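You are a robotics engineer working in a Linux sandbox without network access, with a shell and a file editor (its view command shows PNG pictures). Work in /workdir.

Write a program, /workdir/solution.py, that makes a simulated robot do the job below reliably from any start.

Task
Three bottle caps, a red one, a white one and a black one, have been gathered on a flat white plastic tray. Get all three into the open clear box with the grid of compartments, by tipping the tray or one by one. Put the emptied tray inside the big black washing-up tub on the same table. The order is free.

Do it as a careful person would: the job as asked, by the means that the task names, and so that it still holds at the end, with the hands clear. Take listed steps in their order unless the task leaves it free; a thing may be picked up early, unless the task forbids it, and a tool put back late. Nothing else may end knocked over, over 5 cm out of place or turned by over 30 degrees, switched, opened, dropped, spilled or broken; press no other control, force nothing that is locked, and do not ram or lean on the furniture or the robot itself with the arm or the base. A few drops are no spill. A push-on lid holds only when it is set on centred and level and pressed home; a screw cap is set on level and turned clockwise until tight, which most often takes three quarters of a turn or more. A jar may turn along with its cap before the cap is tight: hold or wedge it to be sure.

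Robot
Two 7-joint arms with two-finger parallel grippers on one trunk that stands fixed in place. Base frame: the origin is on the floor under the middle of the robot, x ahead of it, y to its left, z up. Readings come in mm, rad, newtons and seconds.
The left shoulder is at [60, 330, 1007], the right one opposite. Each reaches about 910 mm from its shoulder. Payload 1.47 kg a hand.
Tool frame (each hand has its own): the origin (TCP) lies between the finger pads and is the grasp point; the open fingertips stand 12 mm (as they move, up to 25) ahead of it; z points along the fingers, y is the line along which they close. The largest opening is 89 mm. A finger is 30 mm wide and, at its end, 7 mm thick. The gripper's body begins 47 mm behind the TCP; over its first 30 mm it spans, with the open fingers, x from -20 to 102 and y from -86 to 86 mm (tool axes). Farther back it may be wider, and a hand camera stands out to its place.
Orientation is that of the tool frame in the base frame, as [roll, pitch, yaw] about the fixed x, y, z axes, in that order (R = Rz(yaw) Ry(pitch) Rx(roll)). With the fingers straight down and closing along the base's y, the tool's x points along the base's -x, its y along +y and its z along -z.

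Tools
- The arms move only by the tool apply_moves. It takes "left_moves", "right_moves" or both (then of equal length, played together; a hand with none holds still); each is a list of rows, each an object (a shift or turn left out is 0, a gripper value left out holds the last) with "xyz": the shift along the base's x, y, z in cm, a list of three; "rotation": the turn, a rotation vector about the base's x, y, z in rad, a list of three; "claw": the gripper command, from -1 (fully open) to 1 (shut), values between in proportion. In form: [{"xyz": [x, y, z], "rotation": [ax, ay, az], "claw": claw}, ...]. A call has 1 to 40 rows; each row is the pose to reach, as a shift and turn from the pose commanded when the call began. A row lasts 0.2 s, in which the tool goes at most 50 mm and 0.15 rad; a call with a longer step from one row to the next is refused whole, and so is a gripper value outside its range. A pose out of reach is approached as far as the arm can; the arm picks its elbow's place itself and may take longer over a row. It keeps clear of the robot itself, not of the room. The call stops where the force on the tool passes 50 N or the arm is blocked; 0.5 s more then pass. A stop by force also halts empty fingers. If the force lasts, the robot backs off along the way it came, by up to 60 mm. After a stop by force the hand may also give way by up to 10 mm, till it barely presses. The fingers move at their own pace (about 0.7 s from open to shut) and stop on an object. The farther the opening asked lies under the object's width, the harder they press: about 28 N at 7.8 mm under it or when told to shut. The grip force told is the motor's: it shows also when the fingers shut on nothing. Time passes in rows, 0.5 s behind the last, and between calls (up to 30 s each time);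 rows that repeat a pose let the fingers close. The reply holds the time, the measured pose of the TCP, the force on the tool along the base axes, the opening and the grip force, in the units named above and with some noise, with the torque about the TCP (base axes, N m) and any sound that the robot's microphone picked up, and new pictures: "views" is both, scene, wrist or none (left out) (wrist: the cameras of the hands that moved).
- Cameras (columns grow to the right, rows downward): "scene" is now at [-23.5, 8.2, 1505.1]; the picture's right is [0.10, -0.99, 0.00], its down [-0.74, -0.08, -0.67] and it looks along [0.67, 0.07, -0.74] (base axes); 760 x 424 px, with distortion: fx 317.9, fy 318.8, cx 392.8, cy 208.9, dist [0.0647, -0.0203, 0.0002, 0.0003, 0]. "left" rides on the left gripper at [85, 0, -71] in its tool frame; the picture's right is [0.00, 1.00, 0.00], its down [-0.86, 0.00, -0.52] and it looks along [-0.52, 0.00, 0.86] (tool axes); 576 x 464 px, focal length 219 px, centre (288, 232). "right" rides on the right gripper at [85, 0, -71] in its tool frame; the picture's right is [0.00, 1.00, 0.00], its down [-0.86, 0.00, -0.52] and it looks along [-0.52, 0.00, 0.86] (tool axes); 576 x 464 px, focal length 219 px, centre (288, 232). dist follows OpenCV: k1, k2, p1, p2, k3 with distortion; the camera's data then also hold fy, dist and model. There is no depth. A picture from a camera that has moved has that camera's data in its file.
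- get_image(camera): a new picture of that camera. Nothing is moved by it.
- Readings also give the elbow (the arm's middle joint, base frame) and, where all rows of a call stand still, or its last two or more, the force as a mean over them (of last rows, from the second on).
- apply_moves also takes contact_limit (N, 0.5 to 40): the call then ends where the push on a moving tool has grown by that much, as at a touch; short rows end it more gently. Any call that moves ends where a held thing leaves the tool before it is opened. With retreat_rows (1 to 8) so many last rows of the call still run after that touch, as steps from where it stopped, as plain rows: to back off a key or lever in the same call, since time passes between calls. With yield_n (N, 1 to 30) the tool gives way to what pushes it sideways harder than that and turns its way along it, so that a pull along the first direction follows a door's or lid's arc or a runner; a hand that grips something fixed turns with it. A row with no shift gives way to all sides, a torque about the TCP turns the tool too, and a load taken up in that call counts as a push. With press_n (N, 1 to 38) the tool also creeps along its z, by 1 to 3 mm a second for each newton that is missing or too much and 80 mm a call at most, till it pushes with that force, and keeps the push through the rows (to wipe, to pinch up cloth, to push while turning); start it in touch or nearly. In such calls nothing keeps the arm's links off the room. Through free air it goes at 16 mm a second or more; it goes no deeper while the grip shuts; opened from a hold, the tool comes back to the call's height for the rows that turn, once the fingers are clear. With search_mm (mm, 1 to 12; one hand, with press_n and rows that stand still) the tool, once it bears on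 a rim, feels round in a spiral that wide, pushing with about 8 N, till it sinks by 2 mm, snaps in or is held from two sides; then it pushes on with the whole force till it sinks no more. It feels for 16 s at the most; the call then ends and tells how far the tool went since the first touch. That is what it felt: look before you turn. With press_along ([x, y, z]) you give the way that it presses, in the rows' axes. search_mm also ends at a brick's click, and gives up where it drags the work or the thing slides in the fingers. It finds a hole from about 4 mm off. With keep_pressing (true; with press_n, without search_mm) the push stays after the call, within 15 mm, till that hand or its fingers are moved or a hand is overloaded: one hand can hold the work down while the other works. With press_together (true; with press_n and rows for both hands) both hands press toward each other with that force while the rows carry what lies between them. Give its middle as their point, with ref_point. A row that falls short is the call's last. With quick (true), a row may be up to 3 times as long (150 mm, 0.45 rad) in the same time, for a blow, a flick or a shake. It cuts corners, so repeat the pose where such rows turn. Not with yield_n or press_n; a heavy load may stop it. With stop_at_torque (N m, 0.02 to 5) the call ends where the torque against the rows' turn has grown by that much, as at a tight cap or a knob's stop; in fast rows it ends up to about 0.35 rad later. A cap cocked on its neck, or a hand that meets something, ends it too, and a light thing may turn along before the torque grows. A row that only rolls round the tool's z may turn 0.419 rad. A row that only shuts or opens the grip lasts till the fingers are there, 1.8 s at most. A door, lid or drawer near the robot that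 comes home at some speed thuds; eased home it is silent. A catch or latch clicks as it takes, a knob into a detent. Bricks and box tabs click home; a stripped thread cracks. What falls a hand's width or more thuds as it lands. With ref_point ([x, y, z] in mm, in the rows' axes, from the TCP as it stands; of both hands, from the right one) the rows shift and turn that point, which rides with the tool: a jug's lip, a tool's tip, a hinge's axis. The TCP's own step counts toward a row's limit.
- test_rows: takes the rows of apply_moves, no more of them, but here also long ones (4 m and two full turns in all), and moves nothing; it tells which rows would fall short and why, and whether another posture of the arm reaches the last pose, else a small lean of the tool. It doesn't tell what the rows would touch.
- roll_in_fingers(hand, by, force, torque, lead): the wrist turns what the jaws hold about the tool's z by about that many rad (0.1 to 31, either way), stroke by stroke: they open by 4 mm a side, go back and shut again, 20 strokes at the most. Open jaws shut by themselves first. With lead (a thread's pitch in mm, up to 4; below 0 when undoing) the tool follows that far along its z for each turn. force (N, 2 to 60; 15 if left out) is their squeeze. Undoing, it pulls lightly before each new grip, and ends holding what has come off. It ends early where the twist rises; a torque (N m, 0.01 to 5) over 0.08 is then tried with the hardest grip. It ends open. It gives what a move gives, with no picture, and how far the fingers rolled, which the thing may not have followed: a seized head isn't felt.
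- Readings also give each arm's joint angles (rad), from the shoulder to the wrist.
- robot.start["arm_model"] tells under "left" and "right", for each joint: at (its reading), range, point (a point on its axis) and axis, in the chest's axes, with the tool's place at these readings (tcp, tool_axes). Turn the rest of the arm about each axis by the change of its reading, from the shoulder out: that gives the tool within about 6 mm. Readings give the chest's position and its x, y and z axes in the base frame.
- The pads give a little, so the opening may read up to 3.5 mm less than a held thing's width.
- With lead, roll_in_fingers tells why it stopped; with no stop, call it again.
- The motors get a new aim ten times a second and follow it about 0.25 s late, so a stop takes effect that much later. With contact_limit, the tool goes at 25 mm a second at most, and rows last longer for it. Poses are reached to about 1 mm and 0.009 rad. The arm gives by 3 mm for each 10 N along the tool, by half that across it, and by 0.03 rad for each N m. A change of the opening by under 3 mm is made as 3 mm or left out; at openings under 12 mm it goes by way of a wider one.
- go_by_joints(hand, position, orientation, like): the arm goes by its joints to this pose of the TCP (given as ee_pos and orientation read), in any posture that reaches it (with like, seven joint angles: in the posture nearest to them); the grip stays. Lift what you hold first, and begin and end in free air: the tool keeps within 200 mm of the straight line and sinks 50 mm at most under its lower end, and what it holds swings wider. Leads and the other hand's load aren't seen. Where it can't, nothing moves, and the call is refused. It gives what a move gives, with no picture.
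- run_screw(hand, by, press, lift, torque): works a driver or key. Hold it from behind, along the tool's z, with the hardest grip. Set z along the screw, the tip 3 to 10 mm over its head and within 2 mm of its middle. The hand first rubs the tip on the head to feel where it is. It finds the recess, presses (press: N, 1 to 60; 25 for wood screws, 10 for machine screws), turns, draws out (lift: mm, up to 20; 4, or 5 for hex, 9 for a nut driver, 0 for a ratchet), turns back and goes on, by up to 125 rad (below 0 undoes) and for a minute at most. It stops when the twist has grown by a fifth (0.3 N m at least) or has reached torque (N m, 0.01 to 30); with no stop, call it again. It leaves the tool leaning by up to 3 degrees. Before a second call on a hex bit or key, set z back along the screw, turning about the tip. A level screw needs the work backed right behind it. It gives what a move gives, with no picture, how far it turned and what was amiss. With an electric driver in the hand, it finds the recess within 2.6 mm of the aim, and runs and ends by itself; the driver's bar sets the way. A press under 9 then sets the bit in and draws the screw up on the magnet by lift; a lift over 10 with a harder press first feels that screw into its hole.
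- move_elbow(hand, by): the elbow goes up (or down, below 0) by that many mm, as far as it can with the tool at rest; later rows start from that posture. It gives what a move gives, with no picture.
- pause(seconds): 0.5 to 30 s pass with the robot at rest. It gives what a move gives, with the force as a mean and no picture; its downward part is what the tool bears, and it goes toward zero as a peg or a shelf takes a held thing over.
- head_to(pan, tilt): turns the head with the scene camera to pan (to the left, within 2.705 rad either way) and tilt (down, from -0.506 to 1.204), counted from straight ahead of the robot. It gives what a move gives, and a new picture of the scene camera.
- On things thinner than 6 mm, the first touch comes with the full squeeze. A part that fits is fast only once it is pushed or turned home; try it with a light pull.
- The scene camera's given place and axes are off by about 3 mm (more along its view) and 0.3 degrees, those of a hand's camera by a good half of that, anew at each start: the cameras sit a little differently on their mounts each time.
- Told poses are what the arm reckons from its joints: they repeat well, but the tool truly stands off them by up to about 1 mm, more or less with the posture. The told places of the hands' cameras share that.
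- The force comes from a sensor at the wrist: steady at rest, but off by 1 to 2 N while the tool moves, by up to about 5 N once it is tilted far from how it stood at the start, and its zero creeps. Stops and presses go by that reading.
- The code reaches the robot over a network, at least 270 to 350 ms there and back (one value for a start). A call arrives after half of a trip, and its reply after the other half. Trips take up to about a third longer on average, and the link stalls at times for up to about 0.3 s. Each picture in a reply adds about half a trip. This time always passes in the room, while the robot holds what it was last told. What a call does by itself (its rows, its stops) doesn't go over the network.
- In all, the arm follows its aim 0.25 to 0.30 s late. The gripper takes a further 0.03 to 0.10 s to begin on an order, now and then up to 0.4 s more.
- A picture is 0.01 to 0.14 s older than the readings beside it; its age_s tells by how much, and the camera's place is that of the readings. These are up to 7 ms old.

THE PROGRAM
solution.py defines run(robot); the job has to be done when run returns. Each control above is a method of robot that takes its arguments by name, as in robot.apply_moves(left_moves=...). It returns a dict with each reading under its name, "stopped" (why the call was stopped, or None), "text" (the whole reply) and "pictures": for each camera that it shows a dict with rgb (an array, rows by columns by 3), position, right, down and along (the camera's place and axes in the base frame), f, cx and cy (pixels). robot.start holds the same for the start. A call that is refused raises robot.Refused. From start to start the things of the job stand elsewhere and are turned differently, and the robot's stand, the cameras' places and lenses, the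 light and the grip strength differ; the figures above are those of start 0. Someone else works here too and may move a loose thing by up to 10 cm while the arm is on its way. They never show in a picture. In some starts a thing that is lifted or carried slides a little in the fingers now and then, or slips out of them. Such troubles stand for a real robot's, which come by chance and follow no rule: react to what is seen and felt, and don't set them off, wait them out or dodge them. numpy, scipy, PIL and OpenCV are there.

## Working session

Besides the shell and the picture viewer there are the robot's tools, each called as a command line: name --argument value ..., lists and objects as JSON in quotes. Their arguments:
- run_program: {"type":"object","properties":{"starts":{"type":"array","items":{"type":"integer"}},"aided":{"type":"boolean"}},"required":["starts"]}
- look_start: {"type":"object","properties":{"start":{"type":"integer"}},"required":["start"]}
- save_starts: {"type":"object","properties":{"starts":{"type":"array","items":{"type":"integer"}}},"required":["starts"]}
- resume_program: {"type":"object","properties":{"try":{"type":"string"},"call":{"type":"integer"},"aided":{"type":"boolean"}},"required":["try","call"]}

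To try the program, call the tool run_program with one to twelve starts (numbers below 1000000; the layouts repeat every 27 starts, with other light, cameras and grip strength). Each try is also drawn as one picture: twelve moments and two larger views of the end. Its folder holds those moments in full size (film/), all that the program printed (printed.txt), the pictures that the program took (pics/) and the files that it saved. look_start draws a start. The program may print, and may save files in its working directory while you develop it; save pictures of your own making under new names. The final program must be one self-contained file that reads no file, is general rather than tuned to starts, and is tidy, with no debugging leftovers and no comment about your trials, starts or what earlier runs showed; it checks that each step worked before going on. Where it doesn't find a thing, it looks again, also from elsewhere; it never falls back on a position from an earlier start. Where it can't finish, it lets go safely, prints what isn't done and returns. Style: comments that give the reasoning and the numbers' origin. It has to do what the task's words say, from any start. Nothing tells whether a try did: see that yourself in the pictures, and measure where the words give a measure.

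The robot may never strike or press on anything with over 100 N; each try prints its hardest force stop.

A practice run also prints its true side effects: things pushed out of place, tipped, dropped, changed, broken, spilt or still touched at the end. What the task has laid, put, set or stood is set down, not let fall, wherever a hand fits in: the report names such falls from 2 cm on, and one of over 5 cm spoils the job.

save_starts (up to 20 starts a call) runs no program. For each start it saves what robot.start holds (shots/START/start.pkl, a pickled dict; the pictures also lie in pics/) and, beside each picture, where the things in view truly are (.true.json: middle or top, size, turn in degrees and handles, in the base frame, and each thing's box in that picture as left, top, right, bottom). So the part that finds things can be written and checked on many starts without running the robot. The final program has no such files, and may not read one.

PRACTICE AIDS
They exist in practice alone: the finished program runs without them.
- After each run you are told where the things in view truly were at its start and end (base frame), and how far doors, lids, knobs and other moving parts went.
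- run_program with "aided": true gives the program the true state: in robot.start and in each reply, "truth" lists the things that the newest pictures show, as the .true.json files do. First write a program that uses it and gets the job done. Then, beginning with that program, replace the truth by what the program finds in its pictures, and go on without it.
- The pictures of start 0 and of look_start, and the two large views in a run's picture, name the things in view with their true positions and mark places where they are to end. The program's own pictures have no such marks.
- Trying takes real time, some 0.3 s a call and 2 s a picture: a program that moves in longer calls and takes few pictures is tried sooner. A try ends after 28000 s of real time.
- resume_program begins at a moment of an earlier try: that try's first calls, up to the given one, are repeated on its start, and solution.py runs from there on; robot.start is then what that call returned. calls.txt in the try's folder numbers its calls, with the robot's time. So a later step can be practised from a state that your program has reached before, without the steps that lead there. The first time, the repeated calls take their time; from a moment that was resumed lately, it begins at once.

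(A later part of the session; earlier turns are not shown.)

```bash
cd /workdir && sed -n 330,700p src/40_job.py; cat dev/spy.py
```

```text
                tried.add(cell)
                if route("right", start, self.over_box(at, local), balls, blocks, 22, self.over_table(load, start)):
                    return cell, at, local
        return None

    def plan_cap(self, colour):
        """A tilt that serves the grasp, the way and the release, so that the cap arrives level;
        and that grasp."""
        for tilt in dict.fromkeys(tilt for _, tilt, _ in self.releases(colour, TILTS)):
            if grasp := self.grasp(colour, tilt):
                (p, R), width = grasp
                if self.reachable_release(colour, tilt, (p + UP * HOVER, R)):
                    return tilt, (p, R), width
        raise Setback(f"no way to bring the {colour} cap into the box")

    def take_cap(self, colour):
        """Tells the hand's tilt."""
        arm, across, planned = self.right, CAPS[colour][0], self.caps[colour]
        # Found again where it failed to show, a cap has not been moved: it only shows badly.
        sure, self.doubted = self.doubted and planned.apart(self.doubted) < 8, planned
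        tilt, (p, R), width = self.plan_cap(colour)
        arm.travel((p + UP * HOVER, R), self.room() + self.cap_blocks(), width)
        seen = self.cap_in(arm.look(), colour, planned) or (sure and planned)
        if not seen:
            raise Setback(f"the {colour} cap is not where it was")
        p = p + seen.origin - planned.origin
        self.caps[colour] = seen
        arm.move((p + UP * 30, R), step=15)
        if self.table_felt:
            arm.move((p, R), step=5, touch=4)
        else:
            gap = cap_foot_to_tips(tilt) - tip_drop(tilt) + (tip_ahead(across) - tip_ahead(width)) * np.cos(tilt)
            p = p + UP * self.feel_table((p, R), gap)
            arm.move((p, R), step=5)
        view = arm.look()
        if not sure and not self.cap_in(view, colour, seen) and self.cap_in(view, colour):
            raise Setback(f"the {colour} cap has been moved")
        self.doubted = None
        arm.fingers(across - 6)     # a firm hold, short of the full squeeze
        if not arm.gripping:        # on its side it is narrower
            arm.fingers(0)
        if not arm.gripping:
            arm.fingers(width)
            raise Setback(f"missed the {colour} cap")
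        del self.caps[colour]
        arm.hold = Hold(held_cap(colour, tilt), (p, R), width, UP * HOVER)
        arm.move((p + UP * HOVER, R), step=15)
        return tilt

    def box_has_stayed(self):
        """Locates the box from over a compartment. So near, only a part of it shows; that will
        do to confirm its place, but a new place is taken from higher up."""
        def same(box):
            return box and box.apart(last) < 14 and abs(wrap(box.yaw - last.yaw)) < 0.1

        last = self.box
        box = find_again(BOX_NEAR, self.right.look(), last, 0.12)
        if not same(box):
            self.right.back_off(UP * 140)
            box = find_again(BOX_NEAR, self.right.look(), last) or find_again(BOX, self.head_view(), last)
        if box is None:
            raise Setback("the box is not where it was")
        self.box = box
        return same(box)

    def put_cap(self, colour, tilt):
        arm = self.right
        for _ in range(4):      # the box, too, may be moved meanwhile
            plan = self.reachable_release(colour, tilt, arm.pose)
            if plan is None:
                raise Setback("no compartment is in reach")
            cell, at, local = plan
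            self.carry(arm, self.over_box(at, local))
            if self.box_has_stayed():
                break
        else:
            raise Setback("the box does not stay put")
        arm.move(self.over_box(at, local))
        p, R = self.box.to_base(at), self.box.axes @ local
        if arm.feel((p, R), force=3, step=3):
            # Cap or finger has met a screw or a partition: ease off, so as not to drag the box.
            if arm.pose[0][2] - p[2] > 22:
                raise Setback(f"the {colour} cap did not go in")
            arm.move(arm.shifted(UP * 2))
        arm.fingers(max(arm.width, CAPS[colour][0]) + 4)
        arm.hold = None
        arm.move(self.over_box(at, local), step=10)
        if cell_with_cap(arm.look(), colour, self.box, [cell]) is None:
            raise Setback(f"the {colour} cap is not seen in its compartment")
        self.cell_of[colour] = cell

    def move_cap(self, colour):
        """After a setback the hand is emptied and the cap is looked for afresh."""
        arm, lost_at = self.right, self.tray.origin
        for _ in range(4):
            if colour not in self.caps:
                self.search_cap(colour, lost_at)
            if colour not in self.caps:     # it is in the box, or nowhere to be seen
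                return
            try:
                return self.put_cap(colour, self.take_cap(colour))
            except Setback as why:
                print(why)
                arm.back_off(UP * 30)
                self.let_go(arm)
                self.caps.pop(colour, None)
                lost_at = arm.pose[0]

    def move_caps(self):
        """In up to three rounds: a cap that others hem in may be free once they are gone."""
        for _ in range(3):
            try:
                self.caps = {}
                self.note_caps(self.survey())
                for colour in self.caps_to_do():
                    self.move_cap(colour)
            except Setback as why:
                print(why)
            if not self.caps_to_do():
                return
            self.withdraw(self.right)

    # ---------------------------------------------------------------- the tray
    def tray_grip(self, tray):
        """The left hand's hold on the side of the tray that overhangs, or None:
        (the tray's place turned to face the table, its half sizes, the fingers' slant).
        Slanted fingers keep the wrist off the robot's other arm."""
        tray, half = facing(tray, self.edge.yaw)
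        blocks = self.room(tray=False) + [RIGHT_SHOULDER_BLOCK]
        for slant in np.radians([38, 45, 30, 52, 20, 10]):
            p, R = tray.to_base(grip_point(half)), tray.axes @ hand_level(slant)
            poses = np.array([p, p - 65 * R[:, 2]]), np.array([R, R])
            if clearance("left", *poses, hand_balls(60), blocks).min() > 7:
                return tray, half, slant
        return None

    def slide_is_clear(self, start, end):
        rim = tray_balls(facing(self.tray, start.yaw)[1])[:, :3]
        swept = np.vstack([(1 - k) * start.to_base(rim) + k * end.to_base(rim) for k in np.linspace(0.2, 1, 9)])
        return not (within(self.box, BOX_HALF, swept, 12).any() or within(self.tub, TUB_HALF, swept).any())

    def next_slide(self):
        """Where to slide the tray next on its way to a place at the edge that the left hand
        can take it from: straight out if it can, else first along the table."""
        tray, half = facing(self.tray, self.edge.yaw)
        deep, along, _ = self.edge.to_local(tray.origin)
        # Its middle stays 34 mm or more inside the edge, so that it cannot tip.
        goal_deep = half[0] - OVERHANG

        def at(x, y, yaw):
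            return Place(*self.edge.to_base([x, y, 0]), yaw)

        for aside in sorted(range(-400, 401, 20), key=abs):
            goal = at(goal_deep, along + aside, self.edge.yaw)
            if not self.tray_grip(at(goal_deep + 5, along + aside, self.edge.yaw)):
                continue
            for corner in (at(deep, along + aside, tray.yaw), at(goal_deep, along, self.edge.yaw)):
                if self.slide_is_clear(tray, corner) and self.slide_is_clear(corner, goal):
                    return corner if corner.apart(tray) > 8 else goal
        raise Setback("no way to slide the tray to the table's edge")

    def slide_tray(self, goal):
        """Sets two fingertips down behind the tray and draws it along. With two points on a
        straight side it follows the hand, also round a curve of 200 mm radius."""
        arm, width = self.right, 64.0
        shift = goal.origin - self.tray.origin
        tray, half = facing(self.tray, np.arctan2(-shift[1], -shift[0]))
        most = np.linalg.norm(shift) / 200
        goal = replace(goal, yaw=tray.yaw + np.clip(wrap(goal.yaw - tray.yaw, np.pi / 2), -most, most))
        for tilt, yaw in product(np.radians([0, 8, -8, 16, -16, 24, -24, 32, 40]), (0, np.pi)):
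            # The fingers' edges are 15 mm from their middle; they come down 14 mm behind the tray.
            local = hand_down(yaw, tilt)
            start, end = ((place.to_base(tips_at([half[0] + 15 + gap, 0, tip_drop(tilt) + 3], local, width)),
                           place.axes @ local) for place, gap in ((tray, 14), (goal, 12 * abs(np.sin(tilt)))))
            poses = between(start, end, [0, 0, 0.25, 0.5, 0.75, 1, 1])
            poses[0][[0, -1]] += UP * 35
            if min(clearance("right", *poses, hand_balls(width), self.room(table=False, tray=False)).min(),
                   clearance("right", *poses, body_balls(width), self.room()).min()) > 10:
                break
        else:
            raise Setback("no room for the fingers behind the tray")
        p, R = start
        arm.travel((p + UP * 35, R), self.room(), width)
        arm.move((p + UP * 18, R), step=10)
        error = UP * self.feel_table(start, 3)
        arm.move((p + error, R))
        arm.move((end[0] + error, end[1]), step=8)
        self.tray = Place(goal.x, goal.y, self.table_z, self.tray.yaw + goal.yaw - tray.yaw)
        arm.move(arm.shifted(goal.axes[:, 0] * 8 + UP * 35), step=10)

    def bring_tray_to_edge(self):
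        for _ in range(6):
            if self.tray_grip(self.tray):
                return
            self.slide_tray(self.next_slide())
            self.look_at_tray()
        raise Setback("the tray would not come to the edge")

    def check_tray_at(self, place):
        seen = find_again(TRAY, self.head_view(), place)
        if seen is None or seen.apart(place) > 13:
            raise Setback("the tray is not where it should be")

    def take_tray(self):
        """Tells the tray's half sizes as it is held, and the fingers' slant."""
        arm = self.left
        tray, half, slant = self.tray_grip(self.tray)
        p, R = tray.to_base(grip_point(half)), tray.axes @ hand_level(slant)
        away = -65 * R[:, 2]
        arm.travel((p + away, R), self.room() + [RIGHT_SHOULDER_BLOCK], 60)
        self.check_tray_at(self.tray)
        try:
            arm.move((p, R), step=5, touch=5)
            self.check_tray_at(self.tray)
            arm.fingers(0)
            if not arm.gripping or arm.width > TRAY_THICK + 8:
                raise Setback("missed the tray")
        except Setback:
            arm.fingers(60)
            arm.back_off(p + away - arm.pose[0])
            raise
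        rim = tray_balls(half)
        arm.hold = Hold(np.c_[(rim[:, :3] - grip_point(half)) @ hand_level(slant), rim[:, 3]], (p, R), 60, away)
        self.tray_lifted = True
        arm.move((p + UP * 25, R), step=8)
        return half, slant

    def lay_tray(self, half, slant):
        """The hand cannot lie level in the tub. So the tray's far side is stood on the floor
        by the left wall, the jaws open, and the near side rides down on the lower finger."""
        arm = self.left

        def slope(angle):
            return self.tub.axes @ about_z(np.pi / 2) @ turn([0, angle, 0])

        def foot(short):
            return self.tub.to_base([0, TUB_FOOT[1] - short, TUB_FLOOR])

        def on_finger(short, angle, ramp, slant, bite, width=OPEN):
            """The tray at `angle`, its near side `bite` up from the tip of the lower finger,
            which slopes by `ramp`."""
            side = foot(short) + slope(angle) @ [-2 * half[0], -8, 0]
            R = slope(ramp) @ hand_level(slant)
            tip = side + slope(ramp) @ [bite, -bite * np.tan(slant), 0]
            return tip - R @ [0, width / 2, tip_ahead(width)], R

        for _ in range(3):      # the tub may be moved meanwhile
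            self.tub = replace(self.tub, yaw=wrap(self.tub.yaw, np.pi))
            p = foot(15) + slope(STEEP) @ (grip_point(half) - [half[0], 0, 0])
            R = slope(STEEP) @ hand_level(slant)
            self.carry(arm, (p + self.tub.axes @ [0, -25, TUB_HIGH + 28], R))
            seen = find_again(TUB, self.head_view(), self.tub)
            if seen is None or seen.apart(self.tub) < 18:
                break
            self.tub = seen
        else:
            raise Setback("the tub does not stay put")
        try:
            # The tray may have slid out by most of the bite, so the last 35 mm are felt.
            arm.move((p + self.tub.axes @ [0, -18, 33], R), step=5, touch=5)
            arm.feel((p - UP * 3, R), force=2.5)
            arm.fingers(17)
            arm.hold = None
            widths = np.linspace(17, OPEN, 10).tolist()
            arm.play([on_finger(15, STEEP, STEEP, slant, BITE, width) for width in widths], widths)
            # The finger slopes little while the tray is high, so that it does not push the tray
            # away; at the end it stands steeper, to keep the hand's linkage off the right wall.
            deg = np.pi / 180
            stages = np.array([[15, STEEP, STEEP, slant, BITE],
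                               [9, 30 * deg, 54 * deg, min(slant, 28 * deg), BITE],
                               [7, 11 * deg, 60 * deg, 20 * deg, BITE],
                               [7, 6.5 * deg, 68 * deg, 20 * deg, 14]])
            arm.play([on_finger(*(a + (b - a) * k)) for a, b in zip(stages, stages[1:])
                      for k in np.linspace(0, 1, 13)[1:]])
            arm.move(arm.shifted(-30 * slope(68 * deg)[:, 0]), step=5)
        finally:
            arm.play(arm.line(arm.shifted(self.tub.axes @ [0, 20, 150]), 25))

    def check_tub(self):
        """With the hand camera from two heights, then with the head."""
        for distance in (300, 400):
            if tray_in_tub(self.look_down_at(self.left, self.tub.origin, distance), self.tub):
                return True
        self.withdraw(self.left)
        return tray_in_tub(self.head_view(), self.tub)

    def move_tray(self):
        """After a setback the tray is put back, if it is still held, and looked for afresh."""
        for attempt in range(5):
            try:
                view = self.survey() if attempt or self.caps_to_do() else self.look_at_tray()
                if any(within(self.tray, TRAY_HALF, cap.origin) for cap in self.note_caps(view).values()):
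                    return print("a cap is still on the tray and would fall off it")
                self.bring_tray_to_edge()
                self.withdraw(self.right)
                self.lay_tray(*self.take_tray())
            except Setback as why:
                print(why)
                self.let_go(self.left)
                self.right.back_off(UP * 30)
                self.withdraw(self.right)
            self.tray_done = self.tray_lifted and self.check_tub()
            if self.tray_done:
                return
            self.withdraw(self.left)

    # ---------------------------------------------------------------- all of it
    def do(self):
        if not self.left.park():    # the other arm may be in its way
            self.right.park()
            self.left.park()
        self.right.park()
        self.move_caps()
        self.move_tray()

    def finish(self):
        """Empties both hands and takes them clear."""
        for arm in (self.right, self.left):
            self.let_go(arm)
            self.withdraw(arm)


def run(robot):
    job = Job(robot)
    for part in (job.do, job.finish):
        try:
            part()
        except (Setback, robot.Refused) as why:
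            print(f"stopped: {why}")
    undone = [f"the {colour} cap was not seen in the box" for colour in job.caps_to_do()]
    if not job.tray_done:
        undone.append("the tray was not seen lying in the tub")
    print("NOT DONE: " + "; ".join(undone) if undone else "Done: the caps are in the box, the tray is in the tub.")


# ---- development only: logs every call, and saves every picture's truth
import pickle, time
TR={}; LOG=[]
MV=[]
def _upd(r):
    for t in r.get('truth',[]):
        if t['name']=='bottle cap' and t.get('size')!=[32.0,32.0,20.0]: continue
        if t['name'] in('screw box','screw box latch','wash tub') and t['name'] in TR:
            a,b=(np.array(q.get('centre',q.get('top')),float) for q in(t,TR[t['name']]))
            if np.abs(a-b).max()>.5: MV.append(f"MOVED {t['name']} {a-b}")
        TR[t['name']]=t
class Spy:
    def __init__(s,r): s.r=r; s.start=r.start; s.Refused=r.Refused; _upd(r.start); s.f=open('log.txt','w'); s.n=0; s.rd=dict(r.start)
    def __getattr__(s,n):
        def f(**k):
            import sys
            fr=sys._getframe(1); st=[]
            while fr and len(st)<6: st.append(fr.f_code.co_name); fr=fr.f_back
            st=[a for a in st if a not in('play','look','head_picture','run','do','_run','<module>','_run_code')]
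            s.n+=1
            try: r=getattr(s.r,n)(**k)
            except s.Refused as e:
                print(s.n,n,'REFUSED',e,file=s.f,flush=True); raise
            _upd(r)
            if 'left_ee_pos' in r:
                s.rd.update(r)
                h='left' if 'left_moves' in k or k.get('hand')=='left' else 'right'
                print(s.n,'<'.join(st[:3]),r['t'],h[0],r[h+'_ee_pos'],[round(a,1) for a in r[h+'_joint angles']],r[h+'_width'],r[h+'_grasp_force'],r[h+'_wrist_force'],(r['stopped'] or '')[:110],[l for l in r['text'].split('\n') if 'sound' in l or 'hear' in l] or '',file=s.f,flush=True)
            elif n=='test_rows' and 'every row' not in r['text']: print(s.n,n,r['text'][:250],file=s.f,flush=True)
            while MV: print(s.n,MV.pop(0),file=s.f,flush=True)
            for c,pic in r.get('pictures',{}).items():
                print(s.n,'picture',c,'<'.join(st[:3]),file=s.f,flush=True)
                q={a:b for a,b in pic.items() if a!='rgb'}; q['png']=cv2.imencode('.png',pic['rgb'])[1]
                LOG.append(dict(n=s.n,cam=c,pic=q,why=st,truth={a:dict(b) for a,b in TR.items()},fresh=[t['name'] for t in r.get('truth',[])],
                   rd={a:b for a,b in s.rd.items() if a not in('pictures','truth','text','arm_model')}))
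            return r
        return f
_run=run
def run(robot):
    t=time.process_time()
    try: _run(Spy(robot))
    finally:
        pickle.dump(LOG,open('log.pkl','wb')); print('cpu',round(time.process_time()-t))
```

run_program --starts '[121,122,123,124,125,126,127,128,129,130,131,132]'

```text
start 121: the program ran to its end; ended at 216 s after 105 calls; force stops 0; side effects: none; picture: runs/019_start121/film.png
truly, at the start (base frame, mm): bottle lid middle [681.0, -350.0, 902.0], turned 138.0 degrees; screw box middle [779.0, -191.0, 899.0], turned 27.0 degrees; small lid middle [627.0, -486.0, 900.0], turned 147.0 degrees; bottle cap middle [700.0, -420.0, 902.0], turned -90.0 degrees; box lid middle [660.0, -420.0, 886.0], turned -90.0 degrees; screw box latch middle [738.0, -109.0, 1085.0], turned to 62.0 degrees (shut 0.0, open 100.0); screw box lid middle [738.0, -110.0, 991.0], turned to 96.0 degrees (shut 0.0, open 100.0); washing-up tub middle [708.0, 187.0, 947.0], turned -91.0 degrees
truly, at the end (base frame, mm): bottle lid middle [792.0, -222.0, 896.0], turned 159.0 degrees; screw box middle [779.0, -191.0, 899.0], turned 27.0 degrees; small lid middle [730.0, -252.0, 892.0], turned -166.0 degrees; bottle cap middle [853.0, -202.0, 896.0], turned -88.0 degrees; box lid middle [706.0, 228.0, 890.0], turned -8.0 degrees; wash tub top [715.0, 198.0, 884.0], turned -91.0 degrees; jar lid middle [605.0, 606.0, 928.0], turned -90.0 degrees
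truly, parts that move: screw box latch turns from 0 (shut) to 100 (open) degrees: 62 at the start, 62 to 62 on the way, 62 at the end; screw box lid turns from 0 (shut) to 100 (open) degrees: 96 at the start, 96 to 96 on the way, 96 at the end; left stove knob turns from 0 (shut) to 160 (open) degrees: 0 at the start, 0 to 0 on the way, 0 at the end; igniter button slides from 0 (shut) to 5 (open) mm: -0 at the start, -0 to -0 on the way, -0 at the end; right stove knob turns from 0 (shut) to 160 (open) degrees: 0 at the start, 0 to 0 on the way, 0 at the end; left wind shield turns from 0 (shut) to 100 (open) degrees: 92 at the start, 92 to 92 on the way, 92 at the end
Done: the caps are in the box, the tray is in the tub.
cpu 22

start 122: the program ran to its end; ended at 329 s after 159 calls; force stops 0; side effects: none; picture: runs/019_start122/film.png
truly, at the start (base frame, mm): bottle lid middle [679.0, -248.0, 902.0], turned 121.0 degrees; screw box middle [677.0, -64.0, 899.0], turned -155.0 degrees; small lid middle [656.0, -387.0, 900.0], turned 109.0 degrees; bottle cap middle [700.0, -320.0, 902.0], turned -90.0 degrees; box lid middle [660.0, -320.0, 886.0], turned -90.0 degrees; screw box latch middle [716.0, -147.0, 1085.0], turned to 62.0 degrees (shut 0.0, open 100.0); screw box lid middle [715.0, -146.0, 991.0], turned to 96.0 degrees (shut 0.0, open 100.0)
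truly, at the end (base frame, mm): bottle lid middle [662.0, -29.0, 895.0], turned 98.0 degrees; screw box middle [675.0, -60.0, 899.0], turned -155.0 degrees; small lid middle [603.0, -48.0, 895.0], turned 143.0 degrees; bottle cap middle [724.0, -4.0, 898.0], turned -65.0 degrees; box lid middle [706.0, 320.0, 890.0], turned 0.0 degrees; wash tub top [710.0, 290.0, 884.0], turned -91.0 degrees
truly, parts that move: screw box latch turns from 0 (shut) to 100 (open) degrees: 62 at the start, 62 to 62 on the way, 62 at the end; screw box lid turns from 0 (shut) to 100 (open) degrees: 96 at the start, 96 to 96.1 on the way, 96.1 at the end; left stove knob turns from 0 (shut) to 160 (open) degrees: 0 at the start, 0 to 0 on the way, 0 at the end; igniter button slides from 0 (shut) to 5 (open) mm: -0 at the start, -0 to -0 on the way, -0 at the end; right stove knob turns from 0 (shut) to 160 (open) degrees: 0 at the start, 0 to 0 on the way, 0 at the end
the right hand did not get there (stopped in row 8 (right hand): the held thing left the tool; the commanded pose is now the measured one)
the right hand has lost its load
Done: the caps are in the box, the tray is in the tub.
cpu 53

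start 123: the program ran to its end; ended at 238 s after 107 calls; force stops 0; side effects: none; picture: runs/019_start123/film.png
truly, at the start (base frame, mm): bottle lid middle [718.0, -391.0, 902.0], turned -139.0 degrees; screw box middle [763.0, -90.0, 899.0], turned 34.0 degrees; small lid middle [611.0, -380.0, 900.0], turned -88.0 degrees; bottle cap middle [700.0, -320.0, 902.0], turned -90.0 degrees; box lid middle [660.0, -320.0, 886.0], turned -90.0 degrees; screw box latch middle [712.0, -13.0, 1085.0], turned to 62.0 degrees (shut 0.0, open 100.0); screw box lid middle [713.0, -15.0, 991.0], turned to 96.0 degrees (shut 0.0, open 100.0)
truly, at the end (base frame, mm): bottle lid middle [781.0, -114.0, 896.0], turned -124.0 degrees; screw box middle [763.0, -90.0, 899.0], turned 34.0 degrees; small lid middle [715.0, -158.0, 894.0], turned -68.0 degrees; bottle cap middle [686.0, -99.0, 894.0], turned 124.0 degrees; box lid middle [707.0, 320.0, 890.0], turned 1.0 degrees; wash tub top [709.0, 288.0, 884.0], turned -91.0 degrees
truly, parts that move: screw box latch turns from 0 (shut) to 100 (open) degrees: 62 at the start, 62 to 62 on the way, 62 at the end; screw box lid turns from 0 (shut) to 100 (open) degrees: 96 at the start, 96 to 96 on the way, 96 at the end; left stove knob turns from 0 (shut) to 160 (open) degrees: 0 at the start, 0 to 0 on the way, 0 at the end; igniter button slides from 0 (shut) to 5 (open) mm: -0 at the start, -0 to -0 on the way, -0 at the end; right stove knob turns from 0 (shut) to 160 (open) degrees: 0 at the start, 0 to 0 on the way, 0 at the end; left wind shield turns from 0 (shut) to 100 (open) degrees: 92 at the start, 92 to 92 on the way, 92 at the end
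Done: the caps are in the box, the tray is in the tub.
cpu 28

start 124: the program ran to its end; ended at 250 s after 121 calls; force stops 0; side effects: none; picture: runs/019_start124/film.png
truly, at the start (base frame, mm): bottle lid middle [509.0, -417.0, 902.0], turned 135.0 degrees; screw box middle [615.0, -91.0, 899.0], turned -9.0 degrees; small lid middle [606.0, -303.0, 900.0], turned -44.0 degrees; bottle cap middle [600.0, -370.0, 902.0], turned -90.0 degrees; box lid middle [560.0, -370.0, 886.0], turned -90.0 degrees; wash tub top [608.0, 237.0, 884.0], turned -91.0 degrees; screw box latch middle [629.0, -1.0, 1085.0], turned to 62.0 degrees (shut 0.0, open 100.0); screw box lid middle [629.0, -2.0, 991.0], turned to 96.0 degrees (shut 0.0, open 100.0); washing-up tub middle [608.0, 237.0, 947.0], turned -91.0 degrees
truly, at the end (base frame, mm): bottle lid middle [608.0, -136.0, 894.0], turned 138.0 degrees; screw box middle [613.0, -100.0, 899.0], turned -9.0 degrees; small lid middle [673.0, -146.0, 892.0], turned -86.0 degrees; bottle cap middle [536.0, -123.0, 897.0], turned -88.0 degrees; box lid middle [605.0, 268.0, 890.0], turned 1.0 degrees; wash tub top [608.0, 238.0, 884.0], turned -91.0 degrees; jar lid middle [505.0, 656.0, 928.0], turned -90.0 degrees; glass jar middle [555.0, 584.0, 928.0], turned -77.0 degrees; small jar middle [599.0, 513.0, 936.0], turned -80.0 degrees; short jar middle [539.0, 656.0, 927.0], turned -90.0 degrees; jar spatula middle [573.0, 487.0, 898.0], turned -66.0 degrees; drinking glass middle [534.0, 718.0, 938.0], turned -95.0 degrees
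truly, parts that move: screw box latch turns from 0 (shut) to 100 (open) degrees: 62 at the start, 62 to 62 on the way, 62 at the end; screw box lid turns from 0 (shut) to 100 (open) degrees: 96 at the start, 96 to 96.2 on the way, 96.2 at the end; left stove knob turns from 0 (shut) to 160 (open) degrees: 0 at the start, 0 to 0 on the way, 0 at the end; igniter button slides from 0 (shut) to 5 (open) mm: -0 at the start, -0 to -0 on the way, -0 at the end; right stove knob turns from 0 (shut) to 160 (open) degrees: 0 at the start, 0 to 0 on the way, 0 at the end
the right hand did not get there (stopped in row 5 (right hand): the held thing left the tool; the commanded pose is now the measured one)
Done: the caps are in the box, the tray is in the tub.
cpu 26

start 125: the program ran to its end; ended at 226 s after 105 calls; force stops 0; side effects: none; picture: runs/019_start125/film.png
truly, at the start (base frame, mm): bottle lid middle [539.0, -329.0, 902.0], turned 41.0 degrees; screw box middle [688.0, -167.0, 899.0], turned -7.0 degrees; small lid middle [594.0, -433.0, 900.0], turned -97.0 degrees; bottle cap middle [650.0, -370.0, 902.0], turned -90.0 degrees; box lid middle [610.0, -370.0, 886.0], turned -90.0 degrees; screw box latch middle [698.0, -76.0, 1085.0], turned to 62.0 degrees (shut 0.0, open 100.0); screw box lid middle [698.0, -78.0, 991.0], turned to 96.0 degrees (shut 0.0, open 100.0); washing-up tub middle [658.0, 237.0, 947.0], turned -91.0 degrees
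truly, at the end (base frame, mm): bottle lid middle [611.0, -197.0, 896.0], turned 39.0 degrees; screw box middle [687.0, -169.0, 899.0], turned -6.0 degrees; small lid middle [695.0, -208.0, 897.0], turned -88.0 degrees; bottle cap middle [751.0, -207.0, 897.0], turned -91.0 degrees; box lid middle [656.0, 269.0, 890.0], turned 0.0 degrees; wash tub top [660.0, 239.0, 884.0], turned -91.0 degrees; jar lid middle [555.0, 656.0, 928.0], turned -90.0 degrees
truly, parts that move: screw box latch turns from 0 (shut) to 100 (open) degrees: 62 at the start, 62 to 62 on the way, 62 at the end; screw box lid turns from 0 (shut) to 100 (open) degrees: 96 at the start, 96 to 96.1 on the way, 96.1 at the end; left stove knob turns from 0 (shut) to 160 (open) degrees: 0 at the start, 0 to 0 on the way, 0 at the end; igniter button slides from 0 (shut) to 5 (open) mm: -0 at the start, -0 to -0 on the way, -0 at the end; right stove knob turns from 0 (shut) to 160 (open) degrees: 0 at the start, 0 to 0 on the way, 0 at the end; left wind shield turns from 0 (shut) to 100 (open) degrees: 92 at the start, 92 to 92 on the way, 92 at the end
Done: the caps are in the box, the tray is in the tub.
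cpu 23

start 126: the program ran to its end; ended at 234 s after 107 calls; force stops 0; side effects: none; picture: runs/019_start126/film.png
truly, at the start (base frame, mm): bottle lid middle [696.0, -444.0, 902.0], turned -78.0 degrees; screw box middle [710.0, -109.0, 899.0], turned 35.0 degrees; small lid middle [707.0, -305.0, 900.0], turned 154.0 degrees; bottle cap middle [700.0, -370.0, 902.0], turned -90.0 degrees; box lid middle [660.0, -370.0, 886.0], turned -90.0 degrees; screw box latch middle [658.0, -33.0, 1085.0], turned to 62.0 degrees (shut 0.0, open 100.0); screw box lid middle [659.0, -35.0, 991.0], turned to 96.0 degrees (shut 0.0, open 100.0)
truly, at the end (base frame, mm): bottle lid middle [730.0, -142.0, 896.0], turned -42.0 degrees; screw box middle [712.0, -112.0, 899.0], turned 35.0 degrees; small lid middle [666.0, -181.0, 894.0], turned 129.0 degrees; bottle cap middle [784.0, -101.0, 896.0], turned -41.0 degrees; box lid middle [707.0, 270.0, 890.0], turned 3.0 degrees; wash tub top [708.0, 237.0, 884.0], turned -91.0 degrees
truly, parts that move: screw box latch turns from 0 (shut) to 100 (open) degrees: 62 at the start, 62 to 62 on the way, 62 at the end; screw box lid turns from 0 (shut) to 100 (open) degrees: 96 at the start, 96 to 96.1 on the way, 96.1 at the end; left stove knob turns from 0 (shut) to 160 (open) degrees: 0 at the start, 0 to 0 on the way, 0 at the end; right stove knob turns from 0 (shut) to 160 (open) degrees: 0 at the start, 0 to 0 on the way, 0 at the end; left wind shield turns from 0 (shut) to 100 (open) degrees: 92 at the start, 92 to 92 on the way, 92 at the end
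Done: the caps are in the box, the tray is in the tub.
cpu 23

start 127: the program ran to its end; ended at 271 s after 127 calls; force stops 0; side effects: none; picture: runs/019_start127/film.png
truly, at the start (base frame, mm): bottle lid middle [676.0, -365.0, 902.0], turned -101.0 degrees; screw box middle [718.0, -180.0, 899.0], turned -166.0 degrees; small lid middle [614.0, -432.0, 900.0], turned -22.0 degrees; bottle cap middle [700.0, -420.0, 902.0], turned -90.0 degrees; box lid middle [660.0, -420.0, 886.0], turned -90.0 degrees; washing-up tub middle [708.0, 187.0, 947.0], turned -91.0 degrees; screw box latch middle [741.0, -269.0, 1085.0], turned to 62.0 degrees (shut 0.0, open 100.0)
truly, at the end (base frame, mm): bottle lid middle [709.0, -143.0, 896.0], turned 119.0 degrees; screw box middle [717.0, -176.0, 899.0], turned -166.0 degrees; small lid middle [647.0, -148.0, 895.0], turned -10.0 degrees; bottle cap middle [788.0, -110.0, 896.0], turned -43.0 degrees; box lid middle [706.0, 224.0, 890.0], turned -3.0 degrees; wash tub top [712.0, 196.0, 884.0], turned -91.0 degrees
truly, parts that move: screw box latch turns from 0 (shut) to 100 (open) degrees: 62 at the start, 62 to 62 on the way, 62 at the end; screw box lid turns from 0 (shut) to 100 (open) degrees: 96 at the start, 96 to 96.2 on the way, 96.2 at the end; left stove knob turns from 0 (shut) to 160 (open) degrees: 0 at the start, 0 to 0 on the way, 0 at the end; right stove knob turns from 0 (shut) to 160 (open) degrees: 0 at the start, 0 to 0 on the way, 0 at the end
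Done: the caps are in the box, the tray is in the tub.
cpu 38

start 128: the program ran to its end; ended at 242 s after 108 calls; force stops 0; side effects: none; picture: runs/019_start128/film.png
truly, at the start (base frame, mm): bottle lid middle [599.0, -340.0, 902.0], turned 41.0 degrees; screw box middle [623.0, -37.0, 899.0], turned 75.0 degrees; small lid middle [732.0, -251.0, 900.0], turned -155.0 degrees; bottle cap middle [700.0, -320.0, 902.0], turned -90.0 degrees; box lid middle [660.0, -320.0, 886.0], turned -90.0 degrees; screw box latch middle [534.0, -14.0, 1085.0], turned to 62.0 degrees (shut 0.0, open 100.0); screw box lid middle [536.0, -14.0, 991.0], turned to 96.0 degrees (shut 0.0, open 100.0); washing-up tub middle [708.0, 287.0, 947.0], turned -91.0 degrees
truly, at the end (base frame, mm): bottle lid middle [659.0, -45.0, 895.0], turned 31.0 degrees; screw box middle [623.0, -38.0, 899.0], turned 75.0 degrees; small lid middle [637.0, -115.0, 892.0], turned -63.0 degrees; bottle cap middle [669.0, 21.0, 897.0], turned 94.0 degrees; box lid middle [707.0, 319.0, 890.0], turned 2.0 degrees; wash tub top [708.0, 287.0, 884.0], turned -91.0 degrees
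truly, parts that move: screw box latch turns from 0 (shut) to 100 (open) degrees: 62 at the start, 62 to 62 on the way, 62 at the end; screw box lid turns from 0 (shut) to 100 (open) degrees: 96 at the start, 96 to 96.1 on the way, 96.1 at the end; left stove knob turns from 0 (shut) to 160 (open) degrees: 0 at the start, 0 to 0 on the way, 0 at the end; igniter button slides from 0 (shut) to 5 (open) mm: -0 at the start, -0 to -0 on the way, -0 at the end; right stove knob turns from 0 (shut) to 160 (open) degrees: 0 at the start, 0 to 0 on the way, 0 at the end
Done: the caps are in the box, the tray is in the tub.
cpu 24

start 129: the program ran to its end; ended at 297 s after 136 calls; force stops 0; side effects: none; picture: runs/019_start129/film.png
truly, at the start (base frame, mm): bottle lid middle [657.0, -234.0, 902.0], turned -169.0 degrees; screw box middle [772.0, 31.0, 899.0], turned -165.0 degrees; small lid middle [662.0, -325.0, 900.0], turned -14.0 degrees; bottle cap middle [750.0, -270.0, 902.0], turned -90.0 degrees; box lid middle [710.0, -270.0, 886.0], turned -90.0 degrees; screw box latch middle [796.0, -58.0, 1085.0], turned to 62.0 degrees (shut 0.0, open 100.0)
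truly, at the end (base frame, mm): bottle lid middle [760.0, 62.0, 896.0], turned -149.0 degrees; screw box middle [773.0, 30.0, 899.0], turned -165.0 degrees; small lid middle [698.0, 47.0, 893.0], turned -3.0 degrees; bottle cap middle [699.0, -25.0, 900.0], turned 58.0 degrees; box lid middle [759.0, 373.0, 890.0], turned -1.0 degrees; wash tub top [763.0, 344.0, 884.0], turned -91.0 degrees
truly, parts that move: screw box latch turns from 0 (shut) to 100 (open) degrees: 62 at the start, 62 to 62 on the way, 62 at the end; screw box lid turns from 0 (shut) to 100 (open) degrees: 96 at the start, 96 to 96 on the way, 96 at the end; left stove knob turns from 0 (shut) to 160 (open) degrees: 0 at the start, 0 to 0 on the way, 0 at the end; right stove knob turns from 0 (shut) to 160 (open) degrees: 0 at the start, 0 to 0 on the way, 0 at the end; igniter button slides from 0 (shut) to 5 (open) mm: -0 at the start, -0 to -0 on the way, -0 at the end
the right hand did not get there (stopped in row 5 (right hand): the held thing left the tool; the commanded pose is now the measured one)
Done: the caps are in the box, the tray is in the tub.
cpu 47

start 130: the program ran to its end; ended at 319 s after 147 calls; force stops 0; side effects: none; picture: runs/019_start130/film.png
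truly, at the start (base frame, mm): bottle lid middle [720.0, -475.0, 902.0], turned 84.0 degrees; screw box middle [784.0, -144.0, 899.0], turned 155.0 degrees; small lid middle [631.0, -445.0, 900.0], turned 121.0 degrees; bottle cap middle [700.0, -420.0, 902.0], turned -90.0 degrees; box lid middle [660.0, -420.0, 886.0], turned -90.0 degrees; screw box latch middle [745.0, -227.0, 1085.0], turned to 62.0 degrees (shut 0.0, open 100.0); washing-up tub middle [708.0, 187.0, 947.0], turned -91.0 degrees; screw box lid middle [746.0, -226.0, 991.0], turned to 96.0 degrees (shut 0.0, open 100.0)
truly, at the end (base frame, mm): bottle lid middle [798.0, -114.0, 896.0], turned 124.0 degrees; screw box middle [783.0, -144.0, 899.0], turned 155.0 degrees; small lid middle [727.0, -80.0, 896.0], turned 161.0 degrees; bottle cap middle [701.0, -149.0, 896.0], turned -42.0 degrees; box lid middle [706.0, 219.0, 890.0], turned 0.0 degrees; wash tub top [709.0, 189.0, 884.0], turned -91.0 degrees
truly, parts that move: screw box latch turns from 0 (shut) to 100 (open) degrees: 62 at the start, 62 to 62 on the way, 62 at the end; screw box lid turns from 0 (shut) to 100 (open) degrees: 96 at the start, 96 to 96.1 on the way, 96.1 at the end; left stove knob turns from 0 (shut) to 160 (open) degrees: 0 at the start, 0 to 0 on the way, 0 at the end; right stove knob turns from 0 (shut) to 160 (open) degrees: 0 at the start, 0 to 0 on the way, 0 at the end; left wind shield turns from 0 (shut) to 100 (open) degrees: 92 at the start, 92 to 92 on the way, 92 at the end
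the right hand did not get there (stopped in row 5 (right hand): the held thing left the tool; the commanded pose is now the measured one)
Done: the caps are in the box, the tray is in the tub.
cpu 47

start 131: the program ran to its end; ended at 286 s after 126 calls; force stops 0; side effects: none; picture: runs/019_start131/film.png
truly, at the start (base frame, mm): bottle lid middle [594.0, -233.0, 902.0], turned 159.0 degrees; screw box middle [678.0, -33.0, 899.0], turned -164.0 degrees; small lid middle [619.0, -318.0, 900.0], turned 112.0 degrees; bottle cap middle [700.0, -270.0, 902.0], turned -90.0 degrees; box lid middle [660.0, -270.0, 886.0], turned -90.0 degrees; screw box latch middle [703.0, -121.0, 1085.0], turned to 62.0 degrees (shut 0.0, open 100.0); screw box lid middle [703.0, -120.0, 991.0], turned to 96.0 degrees (shut 0.0, open 100.0)
truly, at the end (base frame, mm): bottle lid middle [670.0, 1.0, 895.0], turned 165.0 degrees; screw box middle [678.0, -33.0, 899.0], turned -164.0 degrees; small lid middle [601.0, -17.0, 892.0], turned 122.0 degrees; bottle cap middle [727.0, 6.0, 896.0], turned -63.0 degrees; box lid middle [707.0, 371.0, 890.0], turned 0.0 degrees; wash tub top [710.0, 341.0, 884.0], turned -91.0 degrees
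truly, parts that move: screw box latch turns from 0 (shut) to 100 (open) degrees: 62 at the start, 62 to 62 on the way, 62 at the end; screw box lid turns from 0 (shut) to 100 (open) degrees: 96 at the start, 96 to 96.4 on the way, 96.4 at the end; left stove knob turns from 0 (shut) to 160 (open) degrees: 0 at the start, 0 to 0 on the way, 0 at the end; igniter button slides from 0 (shut) to 5 (open) mm: -0 at the start, -0 to -0 on the way, -0 at the end; right stove knob turns from 0 (shut) to 160 (open) degrees: 0 at the start, 0 to 0 on the way, 0 at the end
Done: the caps are in the box, the tray is in the tub.
cpu 38

start 132: the program ran to its end; ended at 270 s after 123 calls; force stops 0; side effects: none; picture: runs/019_start132/film.png
truly, at the start (base frame, mm): bottle lid middle [508.0, -202.0, 902.0], turned 54.0 degrees; screw box middle [675.0, -53.0, 899.0], turned 177.0 degrees; small lid middle [500.0, -343.0, 900.0], turned 76.0 degrees; bottle cap middle [600.0, -270.0, 902.0], turned -90.0 degrees; box lid middle [560.0, -270.0, 886.0], turned -90.0 degrees; wash tub top [608.0, 337.0, 884.0], turned -91.0 degrees; screw box latch middle [670.0, -145.0, 1085.0], turned to 62.0 degrees (shut 0.0, open 100.0); screw box lid middle [670.0, -143.0, 991.0], turned to 96.0 degrees (shut 0.0, open 100.0)
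truly, at the end (base frame, mm): bottle lid middle [681.0, -16.0, 895.0], turned 43.0 degrees; screw box middle [675.0, -50.0, 899.0], turned 176.0 degrees; small lid middle [617.0, -5.0, 895.0], turned 70.0 degrees; bottle cap middle [595.0, -85.0, 894.0], turned -10.0 degrees; box lid middle [604.0, 367.0, 890.0], turned 0.0 degrees; wash tub top [608.0, 337.0, 884.0], turned -91.0 degrees; small jar middle [599.0, 613.0, 936.0], turned -80.0 degrees; jar spatula middle [573.0, 587.0, 898.0], turned -66.0 degrees
truly, parts that move: screw box latch turns from 0 (shut) to 100 (open) degrees: 62 at the start, 62 to 62 on the way, 62 at the end; screw box lid turns from 0 (shut) to 100 (open) degrees: 96 at the start, 96 to 96.3 on the way, 96.3 at the end; left stove knob turns from 0 (shut) to 160 (open) degrees: 0 at the start, 0 to 0 on the way, 0 at the end; igniter button slides from 0 (shut) to 5 (open) mm: -0 at the start, -0 to -0 on the way, -0 at the end; right stove knob turns from 0 (shut) to 160 (open) degrees: 0 at the start, 0 to 0 on the way, 0 at the end; left wind shield turns from 0 (shut) to 100 (open) degrees: 92 at the start, 92 to 92 on the way, 92 at the end
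Done: the caps are in the box, the tray is in the tub.
cpu 34
```

```bash
cd /workdir && ls runs/019_start124 && cat runs/019_start124/printed.txt && grep -n "stopped\|held" runs/019_start124/log.txt | head; grep -n "stopped\|held" runs/019_start122/log.txt | head;  grep -n "stopped\|held" runs/019_start129/log.txt | head; grep -n "stopped\|held" runs/019_start130/log.txt | head
```

```text
calls.txt
film
film.png
log.pkl
log.txt
pics
printed.txt
solution.py
the right hand did not get there (stopped in row 5 (right hand): the held thing left the tool; the commanded pose is now the measured one)
Done: the caps are in the box, the tray is in the tub.
cpu 26
13:14 feel<feel_table<take_cap 39.1 r [608.3, -307.2, 911.2] [0.1, 0.3, -0.0, 1.8, 0.0, 1.0, -0.6] 68.0 0.6 [-0.3, -0.4, 0.8] stopped in row 23 (right hand): the force on the tool changed by as much as was asked; the commanded pose now  
22:24 feel<put_cap<move_cap 58.2 r [679.0, -139.6, 933.5] [0.3, 0.7, -0.1, 1.2, 0.0, 1.3, 0.4] 44.9 16.2 [-0.2, 0.1, 0.7] stopped in row 16 (right hand): the force on the tool changed by as much as was asked; the commanded pose now  
39:43 feel<put_cap<move_cap 92.8 r [607.8, -131.6, 934.1] [0.3, 0.4, 0.0, 1.6, -0.0, 1.1, 0.5] 41.5 16.4 [0.2, 0.3, 0.5] stopped in row 16 (right hand): the force on the tool changed by as much as was asked; the commanded pose now  
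51:56 move<take_cap<move_cap 113.0 r [600.7, -374.0, 980.6] [0.0, 0.2, -0.1, 1.7, 0.0, 1.2, 0.0] 24.8 0.1 [-0.1, 0.1, 0.2] stopped in row 5 (right hand): the held thing left the tool; the commanded pose is now the measured one 
77:87 feel<feel_table<slide_tray 164.8 r [690.7, -372.7, 900.2] [0.1, 0.6, -0.2, 1.4, 0.2, 1.2, -0.2] 63.9 0.0 [-0.3, 0.0, 0.4] stopped in row 14 (right hand): the force on the tool changed by as much as was asked; the commanded pose now  
97:111 feel<lay_tray<move_tray 225.8 l [623.1, 236.1, 1040.8] [0.5, -0.0, -0.1, 2.1, -1.3, 0.8, 0.9] 11.9 27.9 [-0.4, 0.0, -0.8] stopped in row 20 (left hand): the force on the tool changed by as much as was asked; the commanded pose now l 
12:13 feel<feel_table<take_cap 40.9 r [659.7, -386.9, 911.3] [-0.1, 0.5, -0.0, 1.5, 0.0, 1.1, 0.0] 68.0 0.3 [-0.3, 0.0, 0.4] stopped in row 23 (right hand): the force on the tool changed by as much as was asked; the commanded pose now  
22:24 feel<put_cap<move_cap 67.3 r [603.2, -60.9, 933.6] [0.3, 0.5, 0.2, 1.5, -0.1, 1.2, 0.1] 44.6 14.9 [0.0, 0.0, 0.3] stopped in row 16 (right hand): the force on the tool changed by as much as was asked; the commanded pose now  
39:43 move<travel<carry 100.0 r [608.2, -316.1, 1094.3] [-0.0, 0.1, -0.0, 1.6, 0.1, 1.3, -0.1] 34.6 0.0 [0.1, 0.5, 0.9] stopped in row 8 (right hand): the held thing left the tool; the commanded pose is now the measured one ['heard: thud']
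76:85 feel<let_go<move_cap 176.5 r [697.6, -318.6, 923.4] [0.1, 0.4, -0.1, 1.7, 0.1, 0.7, -0.0] 31.7 17.3 [0.3, 0.6, 0.6] stopped in row 12 (right hand): the force on the tool changed by as much as was asked; the commanded pose now  
109:123 feel<feel_table<slide_tray 244.1 r [789.0, -317.6, 904.1] [0.1, 0.8, -0.1, 1.2, 0.1, 0.9, -0.0] 63.7 0.2 [0.3, 0.5, 0.6] stopped in row 14 (right hand): the force on the tool changed by as much as was asked; the commanded pose now  
131:149 feel<lay_tray<move_tray 304.5 l [726.0, 285.1, 1054.8] [0.4, 0.3, -0.2, 1.7, -1.0, 0.8, 0.6] 11.9 28.0 [-0.7, 0.3, -0.9] stopped in row 12 (left hand): the force on the tool changed by as much as was asked; the commanded pose now l 
13:14 feel<feel_table<take_cap 40.5 r [658.0, -327.0, 914.1] [-0.1, 0.3, 0.1, 1.9, -0.0, 0.7, 0.0] 68.0 0.3 [-0.1, -0.4, 1.0] stopped in row 21 (right hand): the force on the tool changed by as much as was asked; the commanded pose now  
17:18 move<take_cap<move_cap 46.3 r [657.8, -327.7, 977.3] [-0.1, 0.2, 0.1, 1.8, -0.0, 0.8, 0.0] 38.7 0.1 [0.0, -0.7, 0.4] stopped in row 5 (right hand): the held thing left the tool; the commanded pose is now the measured one 
90:100 feel<feel_table<slide_tray 205.8 r [835.4, -271.0, 904.1] [0.2, 0.9, -0.1, 1.1, 0.1, 0.8, 0.0] 64.0 0.1 [-0.3, -0.8, 1.3] stopped in row 13 (right hand): the force on the tool changed by as much as was asked; the commanded pose now  
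112:126 feel<lay_tray<move_tray 272.4 l [775.5, 338.8, 1040.2] [-0.7, 1.3, 1.8, 1.6, -2.3, 1.7, 0.4] 12.1 27.7 [-1.8, -1.8, 0.9] stopped in row 20 (left hand): the force on the tool changed by as much as was asked; the commanded pose now l 
12:13 feel<feel_table<take_cap 37.4 r [629.4, -442.1, 913.8] [-0.1, 0.3, -0.1, 1.9, 0.0, 0.7, 0.0] 68.0 0.0 [0.2, 0.3, 1.3] stopped in row 22 (right hand): the force on the tool changed by as much as was asked; the commanded pose now  
16:17 move<take_cap<move_cap 43.6 r [629.5, -441.5, 978.8] [-0.1, 0.2, -0.1, 1.8, 0.0, 0.9, 0.1] 38.4 0.1 [0.2, -0.3, 0.0] stopped in row 5 (right hand): the held thing left the tool; the commanded pose is now the measured one 
91:101 feel<feel_table<slide_tray 215.1 r [663.0, -540.9, 899.8] [-0.0, 0.7, -0.5, 1.3, 0.3, 1.2, 1.1] 63.9 0.3 [0.4, 0.3, 1.1] stopped in row 14 (right hand): the force on the tool changed by as much as was asked; the commanded pose now  
101:113 feel<feel_table<slide_tray 236.7 r [787.9, -398.9, 903.3] [0.0, 0.8, -0.2, 1.2, 0.2, 0.9, -0.2] 63.9 0.4 [0.1, 0.2, 1.1] stopped in row 14 (right hand): the force on the tool changed by as much as was asked; the commanded pose now  
121:137 feel<lay_tray<move_tray 294.6 l [724.7, 189.0, 1043.0] [0.4, 0.4, -0.0, 1.6, -1.0, 0.9, 0.7] 12.1 27.8 [0.5, -1.6, 0.9] stopped in row 19 (left hand): the force on the tool changed by as much as was asked; the commanded pose now l 
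```

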